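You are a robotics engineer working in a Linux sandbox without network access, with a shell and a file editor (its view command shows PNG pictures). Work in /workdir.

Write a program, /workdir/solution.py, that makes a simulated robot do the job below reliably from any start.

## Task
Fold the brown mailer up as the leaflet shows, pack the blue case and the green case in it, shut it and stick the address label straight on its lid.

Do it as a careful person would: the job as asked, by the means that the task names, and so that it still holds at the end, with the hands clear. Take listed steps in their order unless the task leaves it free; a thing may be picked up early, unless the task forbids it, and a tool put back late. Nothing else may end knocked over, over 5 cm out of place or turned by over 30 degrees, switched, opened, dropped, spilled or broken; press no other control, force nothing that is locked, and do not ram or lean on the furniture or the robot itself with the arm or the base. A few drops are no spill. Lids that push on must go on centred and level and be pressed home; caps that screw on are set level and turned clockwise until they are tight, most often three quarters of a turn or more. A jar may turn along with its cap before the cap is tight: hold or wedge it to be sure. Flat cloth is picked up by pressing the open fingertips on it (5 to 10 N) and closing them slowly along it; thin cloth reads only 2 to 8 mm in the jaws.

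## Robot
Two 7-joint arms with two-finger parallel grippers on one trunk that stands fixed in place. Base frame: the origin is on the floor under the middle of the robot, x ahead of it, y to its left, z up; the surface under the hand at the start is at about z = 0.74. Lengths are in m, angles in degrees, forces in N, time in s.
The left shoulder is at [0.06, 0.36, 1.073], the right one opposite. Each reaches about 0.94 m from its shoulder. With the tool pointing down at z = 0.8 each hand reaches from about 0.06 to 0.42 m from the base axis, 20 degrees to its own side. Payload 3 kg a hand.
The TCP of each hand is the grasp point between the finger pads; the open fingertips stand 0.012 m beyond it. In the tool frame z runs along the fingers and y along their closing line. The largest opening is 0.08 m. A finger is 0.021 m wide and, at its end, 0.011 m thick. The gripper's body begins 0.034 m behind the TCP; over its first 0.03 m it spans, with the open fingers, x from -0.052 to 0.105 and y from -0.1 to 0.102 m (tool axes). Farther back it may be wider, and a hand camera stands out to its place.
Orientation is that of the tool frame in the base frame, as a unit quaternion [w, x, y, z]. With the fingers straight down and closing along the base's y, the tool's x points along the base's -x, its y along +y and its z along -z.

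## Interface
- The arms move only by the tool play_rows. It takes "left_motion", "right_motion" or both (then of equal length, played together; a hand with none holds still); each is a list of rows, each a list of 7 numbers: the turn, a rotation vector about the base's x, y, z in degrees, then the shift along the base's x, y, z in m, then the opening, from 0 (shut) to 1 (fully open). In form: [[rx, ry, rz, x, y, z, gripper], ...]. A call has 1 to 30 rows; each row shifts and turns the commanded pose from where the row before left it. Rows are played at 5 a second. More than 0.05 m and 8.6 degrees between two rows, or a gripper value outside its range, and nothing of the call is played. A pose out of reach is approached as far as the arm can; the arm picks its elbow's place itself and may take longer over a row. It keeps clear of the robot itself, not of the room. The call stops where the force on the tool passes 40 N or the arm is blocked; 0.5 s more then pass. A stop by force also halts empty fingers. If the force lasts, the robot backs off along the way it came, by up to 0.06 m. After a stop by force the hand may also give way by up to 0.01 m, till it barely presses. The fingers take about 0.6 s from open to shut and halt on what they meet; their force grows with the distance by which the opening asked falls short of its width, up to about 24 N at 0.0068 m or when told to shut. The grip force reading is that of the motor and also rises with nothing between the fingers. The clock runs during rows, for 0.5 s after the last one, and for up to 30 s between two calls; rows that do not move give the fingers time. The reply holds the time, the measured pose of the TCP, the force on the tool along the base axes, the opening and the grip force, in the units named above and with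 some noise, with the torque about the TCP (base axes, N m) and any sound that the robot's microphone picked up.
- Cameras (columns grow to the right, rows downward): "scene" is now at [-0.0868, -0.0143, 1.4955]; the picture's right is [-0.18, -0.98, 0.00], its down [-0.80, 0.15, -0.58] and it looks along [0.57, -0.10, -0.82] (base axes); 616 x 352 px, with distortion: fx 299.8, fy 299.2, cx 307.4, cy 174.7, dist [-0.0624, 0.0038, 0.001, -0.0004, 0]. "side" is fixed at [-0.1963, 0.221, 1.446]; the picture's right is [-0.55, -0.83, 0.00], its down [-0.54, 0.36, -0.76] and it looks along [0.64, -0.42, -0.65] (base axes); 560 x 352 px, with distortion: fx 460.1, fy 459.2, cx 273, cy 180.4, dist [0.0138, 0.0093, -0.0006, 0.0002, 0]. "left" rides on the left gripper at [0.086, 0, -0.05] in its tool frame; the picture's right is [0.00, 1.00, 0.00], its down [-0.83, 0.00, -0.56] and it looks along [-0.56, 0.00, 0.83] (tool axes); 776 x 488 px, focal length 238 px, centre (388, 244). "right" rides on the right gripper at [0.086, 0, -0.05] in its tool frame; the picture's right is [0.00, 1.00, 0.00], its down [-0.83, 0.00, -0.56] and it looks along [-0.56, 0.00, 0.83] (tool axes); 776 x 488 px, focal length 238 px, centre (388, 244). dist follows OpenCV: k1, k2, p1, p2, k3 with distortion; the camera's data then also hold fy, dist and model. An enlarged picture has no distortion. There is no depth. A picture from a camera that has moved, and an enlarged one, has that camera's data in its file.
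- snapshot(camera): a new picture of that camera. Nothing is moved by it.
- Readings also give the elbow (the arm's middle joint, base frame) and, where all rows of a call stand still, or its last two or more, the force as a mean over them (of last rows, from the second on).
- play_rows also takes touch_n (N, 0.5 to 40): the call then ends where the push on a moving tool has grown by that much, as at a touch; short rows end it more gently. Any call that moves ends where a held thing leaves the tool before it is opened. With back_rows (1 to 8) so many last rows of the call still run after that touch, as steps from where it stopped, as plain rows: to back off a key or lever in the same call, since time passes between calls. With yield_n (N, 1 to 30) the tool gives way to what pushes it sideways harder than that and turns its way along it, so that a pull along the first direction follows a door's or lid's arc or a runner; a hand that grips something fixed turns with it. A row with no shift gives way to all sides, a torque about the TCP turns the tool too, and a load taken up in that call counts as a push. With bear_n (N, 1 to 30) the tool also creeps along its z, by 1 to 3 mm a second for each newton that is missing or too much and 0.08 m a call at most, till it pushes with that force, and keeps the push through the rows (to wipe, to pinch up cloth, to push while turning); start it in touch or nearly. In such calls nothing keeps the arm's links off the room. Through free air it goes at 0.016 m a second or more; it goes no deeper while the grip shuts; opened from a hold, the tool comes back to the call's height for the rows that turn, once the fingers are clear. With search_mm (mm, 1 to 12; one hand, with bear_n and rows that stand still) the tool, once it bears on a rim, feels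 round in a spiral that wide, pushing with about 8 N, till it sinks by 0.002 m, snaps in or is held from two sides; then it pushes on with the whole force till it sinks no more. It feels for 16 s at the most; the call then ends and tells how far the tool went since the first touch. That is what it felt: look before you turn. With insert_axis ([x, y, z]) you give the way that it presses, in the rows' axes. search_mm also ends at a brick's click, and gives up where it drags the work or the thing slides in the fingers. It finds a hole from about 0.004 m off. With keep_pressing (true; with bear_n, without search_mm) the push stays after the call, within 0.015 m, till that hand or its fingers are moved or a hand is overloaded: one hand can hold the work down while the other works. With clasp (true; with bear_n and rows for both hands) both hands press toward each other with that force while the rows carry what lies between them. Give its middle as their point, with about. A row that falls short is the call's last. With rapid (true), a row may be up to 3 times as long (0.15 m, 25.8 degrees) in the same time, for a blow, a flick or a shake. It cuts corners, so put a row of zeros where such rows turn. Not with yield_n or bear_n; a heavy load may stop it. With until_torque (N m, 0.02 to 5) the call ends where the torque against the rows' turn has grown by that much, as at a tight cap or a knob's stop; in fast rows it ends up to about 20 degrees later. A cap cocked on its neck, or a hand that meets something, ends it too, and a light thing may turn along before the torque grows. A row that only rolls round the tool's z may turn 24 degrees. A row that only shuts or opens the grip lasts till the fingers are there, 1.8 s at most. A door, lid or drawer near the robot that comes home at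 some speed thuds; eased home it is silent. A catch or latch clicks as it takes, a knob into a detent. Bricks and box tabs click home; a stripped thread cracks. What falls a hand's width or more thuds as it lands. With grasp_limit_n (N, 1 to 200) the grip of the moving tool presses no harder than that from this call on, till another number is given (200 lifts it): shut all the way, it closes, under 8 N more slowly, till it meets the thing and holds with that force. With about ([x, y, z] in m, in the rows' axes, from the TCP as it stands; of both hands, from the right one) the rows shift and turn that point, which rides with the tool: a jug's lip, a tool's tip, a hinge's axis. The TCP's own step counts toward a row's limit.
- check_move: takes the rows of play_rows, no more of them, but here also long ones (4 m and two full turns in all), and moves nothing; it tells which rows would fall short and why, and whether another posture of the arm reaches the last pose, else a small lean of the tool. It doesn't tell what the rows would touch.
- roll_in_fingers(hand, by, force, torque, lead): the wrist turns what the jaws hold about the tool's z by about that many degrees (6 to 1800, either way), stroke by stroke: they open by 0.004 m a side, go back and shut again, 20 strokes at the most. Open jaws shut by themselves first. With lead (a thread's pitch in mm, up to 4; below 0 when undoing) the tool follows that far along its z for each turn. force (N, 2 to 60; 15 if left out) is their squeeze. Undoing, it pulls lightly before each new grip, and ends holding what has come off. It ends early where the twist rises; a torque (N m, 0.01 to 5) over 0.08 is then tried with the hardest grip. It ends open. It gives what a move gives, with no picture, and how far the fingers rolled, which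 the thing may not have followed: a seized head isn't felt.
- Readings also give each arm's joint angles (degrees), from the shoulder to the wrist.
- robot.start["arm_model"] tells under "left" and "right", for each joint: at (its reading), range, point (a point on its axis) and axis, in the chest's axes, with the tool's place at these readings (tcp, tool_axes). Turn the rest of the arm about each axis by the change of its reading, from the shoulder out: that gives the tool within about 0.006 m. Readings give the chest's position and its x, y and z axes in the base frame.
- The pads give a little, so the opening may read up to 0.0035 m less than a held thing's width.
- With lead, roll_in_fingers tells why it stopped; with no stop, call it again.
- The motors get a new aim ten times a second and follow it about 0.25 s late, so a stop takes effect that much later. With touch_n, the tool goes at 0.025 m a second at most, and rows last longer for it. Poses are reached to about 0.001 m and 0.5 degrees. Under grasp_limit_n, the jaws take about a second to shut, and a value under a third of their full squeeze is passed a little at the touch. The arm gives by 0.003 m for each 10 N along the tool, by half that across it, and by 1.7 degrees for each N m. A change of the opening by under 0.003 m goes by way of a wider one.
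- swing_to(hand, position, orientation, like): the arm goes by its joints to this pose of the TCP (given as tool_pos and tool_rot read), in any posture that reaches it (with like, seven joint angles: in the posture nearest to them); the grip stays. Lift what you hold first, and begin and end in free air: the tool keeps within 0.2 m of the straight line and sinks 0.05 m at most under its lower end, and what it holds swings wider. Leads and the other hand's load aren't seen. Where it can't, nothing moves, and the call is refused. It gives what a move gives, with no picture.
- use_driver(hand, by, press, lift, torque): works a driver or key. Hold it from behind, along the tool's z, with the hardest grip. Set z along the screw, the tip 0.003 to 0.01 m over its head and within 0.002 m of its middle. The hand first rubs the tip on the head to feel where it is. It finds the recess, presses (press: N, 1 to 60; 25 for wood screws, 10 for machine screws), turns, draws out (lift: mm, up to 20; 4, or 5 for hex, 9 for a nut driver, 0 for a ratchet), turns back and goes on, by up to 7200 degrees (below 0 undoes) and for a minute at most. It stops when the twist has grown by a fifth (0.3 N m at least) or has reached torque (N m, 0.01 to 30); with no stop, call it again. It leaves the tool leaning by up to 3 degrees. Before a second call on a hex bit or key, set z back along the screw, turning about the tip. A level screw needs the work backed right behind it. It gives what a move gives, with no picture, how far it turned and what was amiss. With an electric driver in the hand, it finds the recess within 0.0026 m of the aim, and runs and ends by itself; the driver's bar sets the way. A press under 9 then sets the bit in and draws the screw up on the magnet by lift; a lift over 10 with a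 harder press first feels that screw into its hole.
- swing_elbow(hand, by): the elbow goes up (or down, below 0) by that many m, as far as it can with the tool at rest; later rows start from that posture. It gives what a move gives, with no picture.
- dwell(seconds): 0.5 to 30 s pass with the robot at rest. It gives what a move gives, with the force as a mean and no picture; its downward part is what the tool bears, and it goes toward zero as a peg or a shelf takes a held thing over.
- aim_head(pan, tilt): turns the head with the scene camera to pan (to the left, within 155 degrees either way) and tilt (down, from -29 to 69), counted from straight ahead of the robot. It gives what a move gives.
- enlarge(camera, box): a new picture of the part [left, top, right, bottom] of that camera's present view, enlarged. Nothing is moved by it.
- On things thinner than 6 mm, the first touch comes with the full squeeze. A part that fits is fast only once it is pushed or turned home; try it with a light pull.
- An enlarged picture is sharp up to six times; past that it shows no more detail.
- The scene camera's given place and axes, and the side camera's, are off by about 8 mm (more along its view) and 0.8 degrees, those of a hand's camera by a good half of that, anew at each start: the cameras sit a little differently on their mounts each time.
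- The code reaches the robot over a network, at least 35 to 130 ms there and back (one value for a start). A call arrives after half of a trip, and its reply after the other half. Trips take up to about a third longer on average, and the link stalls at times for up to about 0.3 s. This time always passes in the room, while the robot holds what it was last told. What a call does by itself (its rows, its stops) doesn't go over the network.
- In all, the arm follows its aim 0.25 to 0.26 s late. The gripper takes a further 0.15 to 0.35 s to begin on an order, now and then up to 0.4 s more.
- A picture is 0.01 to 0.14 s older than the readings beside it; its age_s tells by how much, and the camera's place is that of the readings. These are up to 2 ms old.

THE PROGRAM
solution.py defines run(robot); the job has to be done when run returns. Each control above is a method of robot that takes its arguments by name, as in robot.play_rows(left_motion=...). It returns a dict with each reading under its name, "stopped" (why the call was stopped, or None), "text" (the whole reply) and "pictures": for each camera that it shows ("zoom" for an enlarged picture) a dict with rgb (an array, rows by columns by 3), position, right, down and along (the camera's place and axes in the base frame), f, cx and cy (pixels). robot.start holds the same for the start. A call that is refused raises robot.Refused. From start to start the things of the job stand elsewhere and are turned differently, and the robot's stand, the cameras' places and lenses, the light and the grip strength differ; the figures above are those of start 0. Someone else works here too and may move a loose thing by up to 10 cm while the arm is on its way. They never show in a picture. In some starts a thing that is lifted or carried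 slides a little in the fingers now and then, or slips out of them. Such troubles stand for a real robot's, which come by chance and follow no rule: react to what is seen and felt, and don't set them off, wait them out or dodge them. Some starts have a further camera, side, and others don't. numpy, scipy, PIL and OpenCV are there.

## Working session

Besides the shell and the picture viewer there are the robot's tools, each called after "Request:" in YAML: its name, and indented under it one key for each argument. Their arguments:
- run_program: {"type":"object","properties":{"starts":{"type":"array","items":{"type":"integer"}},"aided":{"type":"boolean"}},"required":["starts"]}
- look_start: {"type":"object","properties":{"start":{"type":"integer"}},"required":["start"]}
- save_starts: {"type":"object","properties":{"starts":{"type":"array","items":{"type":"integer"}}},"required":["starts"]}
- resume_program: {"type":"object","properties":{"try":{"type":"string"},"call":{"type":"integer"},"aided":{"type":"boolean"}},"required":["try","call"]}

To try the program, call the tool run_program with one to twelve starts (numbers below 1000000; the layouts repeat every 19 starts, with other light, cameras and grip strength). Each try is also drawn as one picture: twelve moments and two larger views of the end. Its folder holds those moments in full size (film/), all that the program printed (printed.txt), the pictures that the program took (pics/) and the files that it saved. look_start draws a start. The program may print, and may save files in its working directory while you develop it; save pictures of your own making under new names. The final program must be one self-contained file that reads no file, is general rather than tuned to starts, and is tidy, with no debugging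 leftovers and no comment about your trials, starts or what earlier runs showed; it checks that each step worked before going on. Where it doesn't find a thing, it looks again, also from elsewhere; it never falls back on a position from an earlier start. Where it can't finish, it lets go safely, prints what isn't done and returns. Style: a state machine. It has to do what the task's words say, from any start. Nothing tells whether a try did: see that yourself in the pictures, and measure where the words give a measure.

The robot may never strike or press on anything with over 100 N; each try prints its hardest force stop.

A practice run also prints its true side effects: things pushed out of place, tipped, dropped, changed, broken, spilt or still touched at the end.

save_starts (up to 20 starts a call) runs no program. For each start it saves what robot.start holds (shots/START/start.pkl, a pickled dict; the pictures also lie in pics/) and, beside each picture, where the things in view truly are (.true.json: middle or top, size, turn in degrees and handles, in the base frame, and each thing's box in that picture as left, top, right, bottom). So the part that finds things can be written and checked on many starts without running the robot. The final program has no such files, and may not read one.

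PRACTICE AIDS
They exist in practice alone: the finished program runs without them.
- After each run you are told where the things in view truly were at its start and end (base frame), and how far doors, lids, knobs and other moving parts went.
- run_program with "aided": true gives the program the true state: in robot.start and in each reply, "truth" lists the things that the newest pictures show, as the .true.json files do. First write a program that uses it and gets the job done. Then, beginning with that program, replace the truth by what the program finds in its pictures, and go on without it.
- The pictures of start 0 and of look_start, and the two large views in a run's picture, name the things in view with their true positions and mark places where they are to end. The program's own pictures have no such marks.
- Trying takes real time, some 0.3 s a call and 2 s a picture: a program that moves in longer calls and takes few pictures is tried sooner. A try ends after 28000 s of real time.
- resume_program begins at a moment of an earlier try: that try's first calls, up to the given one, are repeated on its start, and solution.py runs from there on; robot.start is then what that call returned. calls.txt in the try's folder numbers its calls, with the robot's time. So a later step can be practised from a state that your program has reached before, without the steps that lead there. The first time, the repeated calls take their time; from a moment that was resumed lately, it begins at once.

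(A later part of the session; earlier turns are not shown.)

View /tmp/m.png

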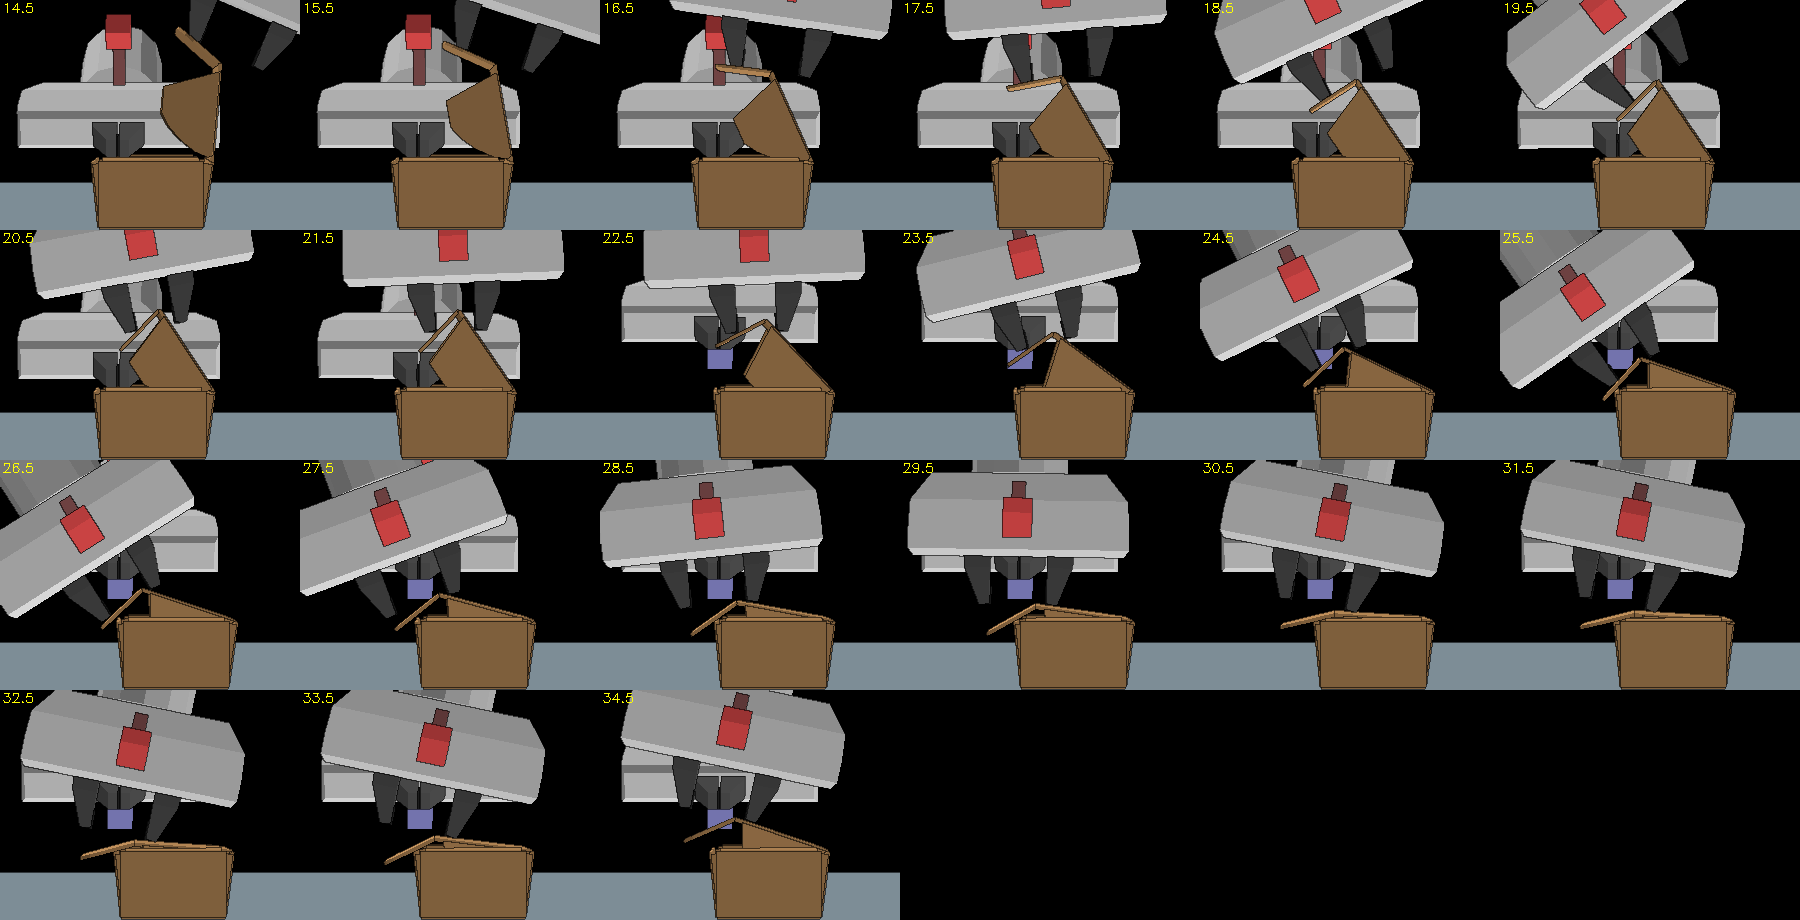

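```bash
cd /workdir; ls dev; wc -l dev/*.py | tail -60
```

```text
c1.py
clear.py
core.py
dbg.py
e1.py
e10.py
e11.py
e12.py
e13.py
e14.py
e15.py
e16.py
e17.py
e18.py
e19.py
e2.py
e20.py
e21.py
e22.py
e23.py
e24.py
e25.py
e26.py
e27.py
e28.py
e3.py
e4.py
e5.py
e6.py
e7.py
e8.py
e9.py
fold.py
fold_old.py
fold_v2.py
fold_v3.py
g.py
kin.py
lay.py
lib.py
m.py
mk.sh
mock.py
mont.py
ortho.py
pipe.py
pr.sh
stub.py
t.py
t1.py
t10.py
t11.py
t12.py
t13.py
t2.py
t3.py
t4.py
t5.py
t6.py
t7.py
t8.py
t9.py
    29 dev/clear.py
   239 dev/core.py
    62 dev/dbg.py
    15 dev/e1.py
    56 dev/e10.py
    21 dev/e11.py
    23 dev/e12.py
    13 dev/e13.py
    27 dev/e14.py
    18 dev/e15.py
    10 dev/e16.py
     7 dev/e17.py
    18 dev/e18.py
    19 dev/e19.py
    11 dev/e2.py
    24 dev/e20.py
    16 dev/e21.py
    13 dev/e22.py
    33 dev/e23.py
    25 dev/e24.py
    44 dev/e25.py
     5 dev/e26.py
     4 dev/e27.py
     6 dev/e28.py
    22 dev/e3.py
    21 dev/e4.py
    23 dev/e5.py
    21 dev/e6.py
    48 dev/e7.py
    34 dev/e8.py
    40 dev/e9.py
   339 dev/fold.py
   206 dev/fold_old.py
   210 dev/fold_v2.py
   290 dev/fold_v3.py
     8 dev/g.py
    66 dev/kin.py
    15 dev/lay.py
    90 dev/lib.py
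     7 dev/m.py
   178 dev/mock.py
    16 dev/mont.py
    20 dev/ortho.py
    48 dev/pipe.py
    23 dev/stub.py
    34 dev/t.py
    11 dev/t1.py
     6 dev/t10.py
     6 dev/t11.py
    11 dev/t12.py
    10 dev/t13.py
    18 dev/t2.py
    17 dev/t3.py
    22 dev/t4.py
    11 dev/t5.py
     5 dev/t6.py
    16 dev/t7.py
     6 dev/t8.py
    12 dev/t9.py
  2660 total
```

```bash
cd /workdir/dev; cat core.py; cat kin.py
```

```text
import re
from dataclasses import dataclass

import cv2
import numpy as np
from scipy.optimize import least_squares
from scipy.spatial.transform import Rotation

MM = 1e-3
UP = np.array([0.0, 0.0, 1.0])
HANDS = ("left", "right")
FULL_OPENING = 80.0
TIP = 12.0      # mm from the TCP to the fingertips
GIVE = 0.3      # mm by which the arm gives for each newton along the tool
FINGER = 11.0   # mm, thickness of a fingertip


class Trouble(Exception):
    """A step did not go as it should."""


# ---------------------------------------------------------------- geometry

def vec(*values):
    return np.array(values, float)


def unit(v):
    return np.asarray(v, float) / np.linalg.norm(v)


def cos(degrees):
    return np.cos(np.radians(degrees))


def sin(degrees):
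    return np.sin(np.radians(degrees))


def wrap(degrees, period=360):
    return (degrees + period / 2) % period - period / 2


def turn(axis, degrees):
    return Rotation.from_rotvec(unit(axis) * degrees, degrees=True).as_matrix()


def turn_between(start, end):
    return Rotation.from_matrix(end @ start.T).as_rotvec(degrees=True)


@dataclass
class Pose:
    """A hand: its TCP (m), its axes and its opening (mm)."""
    p: np.ndarray
    R: np.ndarray
    width: float

    def shifted(self, by):
        return Pose(self.p + by, self.R, self.width)

    def raised(self, mm):
        return self.shifted(UP * mm * MM)

    def backed(self, mm):
        return self.shifted(-self.R[:, 2] * mm * MM)

    def opened(self, width):
        return Pose(self.p, self.R, width)

    def turned(self, axis, degrees, about):
        R = turn(axis, degrees)
        return Pose(about + R @ (self.p - about), R @ self.R, self.width)


@dataclass
class Site:
    """Axes on the table, in mm. With side = -1, x is mirrored, so one path serves both ends of the mailer."""
    origin: np.ndarray
    yaw: float
    side: int = 1

    def facing(self, side):
        return Site(self.origin, self.yaw, side)

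    def vector(self, v):
        return turn(UP, self.yaw) @ (np.asarray(v, float) * [self.side, 1, 1])

    def point(self, at):
        return self.origin + self.vector(at) * MM

    def components(self, v):
        return (turn(UP, self.yaw).T @ v) * [self.side, 1, 1]

    def local(self, p):
        return self.components(p - self.origin) / MM

    def grip(self, at, along, camera, width, toward=None, by=0.0):
        """The pose with the fingers along `along` and the fingertips' middle at `at`.

        With `toward`, it is the point `by` mm to that side on the closing line that lies at `at`.
        """
        z = unit(self.vector(along))
        y = unit(np.cross(z, self.vector(camera)))
        p = self.point(at) - z * TIP * MM
        if toward is not None:
            p = p - y * np.sign(y @ self.vector(toward)) * by * MM
        return Pose(p, np.column_stack([np.cross(y, z), y, z]), width)


DOWN, FRONT, BACK, INWARD, OUTWARD = vec(0, 0, -1), vec(0, -1, 0), vec(0, 1, 0), vec(-1, 0, 0), vec(1, 0, 0)


def leaning(toward, degrees):
    """The fingers' direction for a hand that leans over to that side."""
    return DOWN * cos(degrees) - unit(toward) * sin(degrees)


def hand_at(side):
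    return "right" if side > 0 else "left"


# ---------------------------------------------------------------- motion

class Hands:
    """Plays paths of poses and keeps track of what each hand was last told."""

    def __init__(self, robot):
        self.robot = robot
        self.reply = robot.start if "left_tool_pos" in robot.start else robot.dwell(seconds=0.5)
        self.aim = {hand: self.measured(hand) for hand in HANDS}
        self.arms = {hand: Arm(hand, robot.start["arm_model"][hand], self.reply) for hand in HANDS}
        self.heard = ""

    def measured(self, hand):
        w, x, y, z = self.reply[hand + "_tool_rot"]
        return Pose(np.array(self.reply[hand + "_tool_pos"]), Rotation.from_quat([x, y, z, w]).as_matrix(),
                    self.width(hand))

    def width(self, hand):
        return float(np.clip(self.reply[hand + "_gripper_width"] / MM, 0, FULL_OPENING))

    def force(self, hand):
        return np.array(self.reply[hand + "_force"])

    def torque(self, hand):
        return np.array(self.reply[hand + "_ft_torque"])

    def joints(self, hand):
        return np.radians(self.reply[hand + "_joint angles"])

    def take_over(self, hand):
        self.aim[hand] = self.measured(hand).opened(self.aim[hand].width)

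    def steps(self, paths, step, swing):
        """Cuts the hands' paths into equally many steps of at most `step` mm and `swing` degrees."""
        poses = {hand: [self.aim[hand]] for hand in paths}
        for goals in zip(*paths.values()):
            legs = [(done, done[-1], goal, turn_between(done[-1].R, goal.R)) for done, goal in zip(poses.values(), goals)]
            size = max(max(np.linalg.norm(goal.p - last.p) / MM / step, np.linalg.norm(spin) / swing) for _, last, goal, spin in legs)
            count = max(1, int(np.ceil(size - 1e-6)))
            for done, last, goal, spin in legs:
                done += [Pose(last.p + (goal.p - last.p) * part, Rotation.from_rotvec(spin * part, degrees=True).as_matrix() @ last.R, goal.width)
                         for part in np.arange(1, count + 1) / count]
        return poses

    def play(self, paths, step=45, swing=8, rest=0, patience=4, **options):
        """Plays the hands' paths together. Returns why they were stopped, or None.

        Card that shifts in the fingers stops a call as if it had been dropped; `patience` is how often to go on then.
        """
        poses = {hand: path + path[-1:] * rest for hand, path in self.steps(paths, step, swing).items()}
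        for first in range(0, len(next(iter(poses.values()))) - 1, 30):
            parts = {hand: path[first:first + 31] for hand, path in poses.items()}
            rows = {hand + "_motion": [np.r_[turn_between(a.R, b.R), b.p - a.p, np.clip(b.width / FULL_OPENING, 0, 1)].tolist()
                                       for a, b in zip(part, part[1:])] for hand, part in parts.items()}
            self.reply = self.robot.play_rows(**rows, **options)
            self.heard += self.reply["text"]
            for hand, part in parts.items():
                self.aim[hand] = part[-1].shifted(self.aim[hand].p - part[0].p)
            stopped = self.reply["stopped"]
            if stopped or "out of reach" in self.reply["text"]:
                for hand in HANDS:
                    self.take_over(hand)
                row = re.search(r"in row (\d+)", stopped or "")
                if row and "left the tool" in stopped and patience:
                    print('LEFT TOOL row',first+int(row[1]))
                    return self.play({hand: path[first + int(row[1]):] for hand, path in poses.items()}, patience=patience - 1, **options)
                return stopped or "out of reach"
            for hand in paths if "bear_n" in options else ():
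                aim = self.aim[hand]
                axis = vec(*options.get("insert_axis", aim.R[:, 2]))
                crept = (self.measured(hand).p - aim.p - GIVE * MM * self.force(hand)) @ axis
                self.aim[hand] = aim.shifted(axis * crept)
        return None

    def move_both(self, paths, **options):
        """Plays paths that have to run to their end."""
        stopped = self.play(paths, **options)
        if stopped:
            raise Trouble(f"the {' and '.join(paths)} hand was stopped: {stopped}")

    def move(self, hand, *path, **options):
        self.move_both({hand: path}, **options)

    def bear(self, hand, newtons, rest=3, **options):
        self.move(hand, self.aim[hand], rest=rest, bear_n=newtons, **options)

    def swing(self, hand, pose):
        """Goes to a pose by the joints, into a posture with the elbow up."""
        arm, other = self.arms[hand], HANDS[hand == "left"]
        aside = vec(0, 0.07 if hand == "left" else -0.07, 0)
        for steps in range(4):
            goal = pose.shifted(aside * steps)
            cost, angles = arm.posture(goal)
            if np.isinf(cost):
                raise Trouble(f"the {hand} hand cannot reach its place")

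            def clear(start):
                return min(arm.gap(q, self.arms[other], self.joints(other)) for q in np.linspace(start, angles, 12)) > 50 - 8 * steps

            if not clear(angles):
                continue
            if not clear(self.joints(hand)):
                print('STRAIGHT',hand,steps); self.move(hand, Pose(goal.p, self.aim[hand].R, self.aim[hand].width))
            if clear(self.joints(hand)):
                break
        else:
            raise Trouble(f"the {other} arm is in the way")
        steps and print('ASIDE',hand,steps)
        x, y, z, w = Rotation.from_matrix(goal.R).as_quat()
        self.reply = self.robot.swing_to(hand=hand, position=goal.p.tolist(), orientation=[w, x, y, z],
                                         like=np.degrees(angles).tolist())
        self.aim[hand] = goal.opened(self.aim[hand].width)
        if self.reply["stopped"]:
            self.take_over(hand)
            raise Trouble(f"the {hand} hand was stopped: {self.reply['stopped']}")
        if steps:
            self.move(hand, pose)


class Arm:
    """Kinematics of one arm, used to choose postures with the elbow up and the joints off their limits."""

    EASY = np.radians([0, 0, 25, 110, 0, 70, -45])

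    def __init__(self, hand, model, reply):
        self.bulge = 1 if hand == "right" else -1
        chest, axes = np.array(reply["chest position"]), np.array(reply["chest axes"]).T
        self.at = np.radians(model["at"])
        self.low, self.high = np.radians(model["range"]).T
        self.points = chest + np.array(model["point"]) @ axes.T
        self.axes = np.array([unit(axes @ axis) for axis in model["axis"]])
        self.tcp = chest + axes @ model["tcp"]
        self.tool = Rotation.from_matrix(axes @ np.array(model["tool_axes"]).T).as_matrix()

    def chain(self, q):
        """The joints' points and axes, the TCP and the tool's axes at these angles."""
        R, shift, points, axes = np.eye(3), np.zeros(3), [], []
        for point, axis, step in zip(self.points, self.axes, Rotation.from_rotvec(self.axes * (q - self.at)[:, None]).as_matrix()):
            points.append(R @ point + shift)
            axes.append(R @ axis)
            shift = shift + R @ (point - step @ point)
            R = R @ step
        return np.array(points), np.array(axes), R @ self.tcp + shift, R @ self.tool

    def solve(self, pose, seed):
        """Returns (cost, joint angles) of a comfortable posture near `seed`; the cost is infinite out of reach."""
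        weights = np.diag([0.15, 0.1, 0.6, 0, 0.25, 0.1, 0.15])
        margin = np.radians(25)

        def residuals(q):
            points, _, tcp, R = self.chain(q)
            crowded = np.maximum(0, margin - np.minimum(q - self.low, self.high - q))
            return np.r_[(tcp - pose.p) * 300, np.radians(turn_between(pose.R, R)) * 60, weights @ (q - self.EASY), 3 * crowded]

        def slopes(q):
            points, axes, tcp, _ = self.chain(q)
            crowded = 1.0 * (self.high - q < margin) - 1.0 * (q - self.low < margin)
            return np.vstack([np.cross(axes, tcp - points).T * 300, axes.T * 60, weights, 3 * np.diag(crowded)])

        fit = least_squares(residuals, np.clip(seed, self.low + 0.02, self.high - 0.02), slopes,
                            bounds=(self.low + 0.01, self.high - 0.01), max_nfev=60, ftol=1e-4)
        return (fit.cost if np.linalg.norm(fit.fun[:6]) < 0.5 else np.inf), fit.x

    def balls(self, q):
        """Spheres (centres, radii) that cover the arm from its elbow to its hand."""
        points, axes, tcp, R = self.chain(q)
        wrist = points[5] - axes[5] * ((points[5] - points[4]) @ axes[5])
        forearm = axes[4] * np.sign(axes[4] @ (wrist - points[3]))
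        bulge = axes[5] * self.bulge
        links = [(points[3] - 0.06 * axes[3], points[3] + 0.06 * axes[3], 0.06), (wrist - 0.33 * forearm, wrist - 0.2 * forearm, 0.06),
                 (wrist - 0.2 * forearm + 0.07 * bulge, wrist + 0.085 * bulge, 0.045), (wrist + 0.06 * bulge, wrist, 0.052),
                 (wrist, tcp + R @ (0, 0, -0.21), 0.052), (tcp + R @ (0, 0, -0.25), tcp + R @ (0, 0, -0.13), 0.045),
                 (tcp + R @ (0, -0.078, -0.07), tcp + R @ (0, 0.078, -0.07), 0.035), (tcp + R @ (-0.038, 0, -0.065), tcp + R @ (0.095, 0, -0.067), 0.02)]
        return np.vstack([np.linspace(a, b, 7) for a, b, _ in links]), np.repeat([radius for _, _, radius in links], 7)

    def gap(self, q, other, other_q):
        """The least distance to the other arm, in mm."""
        (centres, radii), (others, other_radii) = self.balls(q), other.balls(other_q)
        return (np.linalg.norm(centres[:, None] - others, axis=2) - radii[:, None] - other_radii).min() / MM

    def posture(self, pose):
        seeds = (np.radians([20, 20, 0, 110, 0, 55, roll]) for roll in (-140, -45, 60))
        return min((self.solve(pose, seed) for seed in seeds), key=lambda found: found[0])
```

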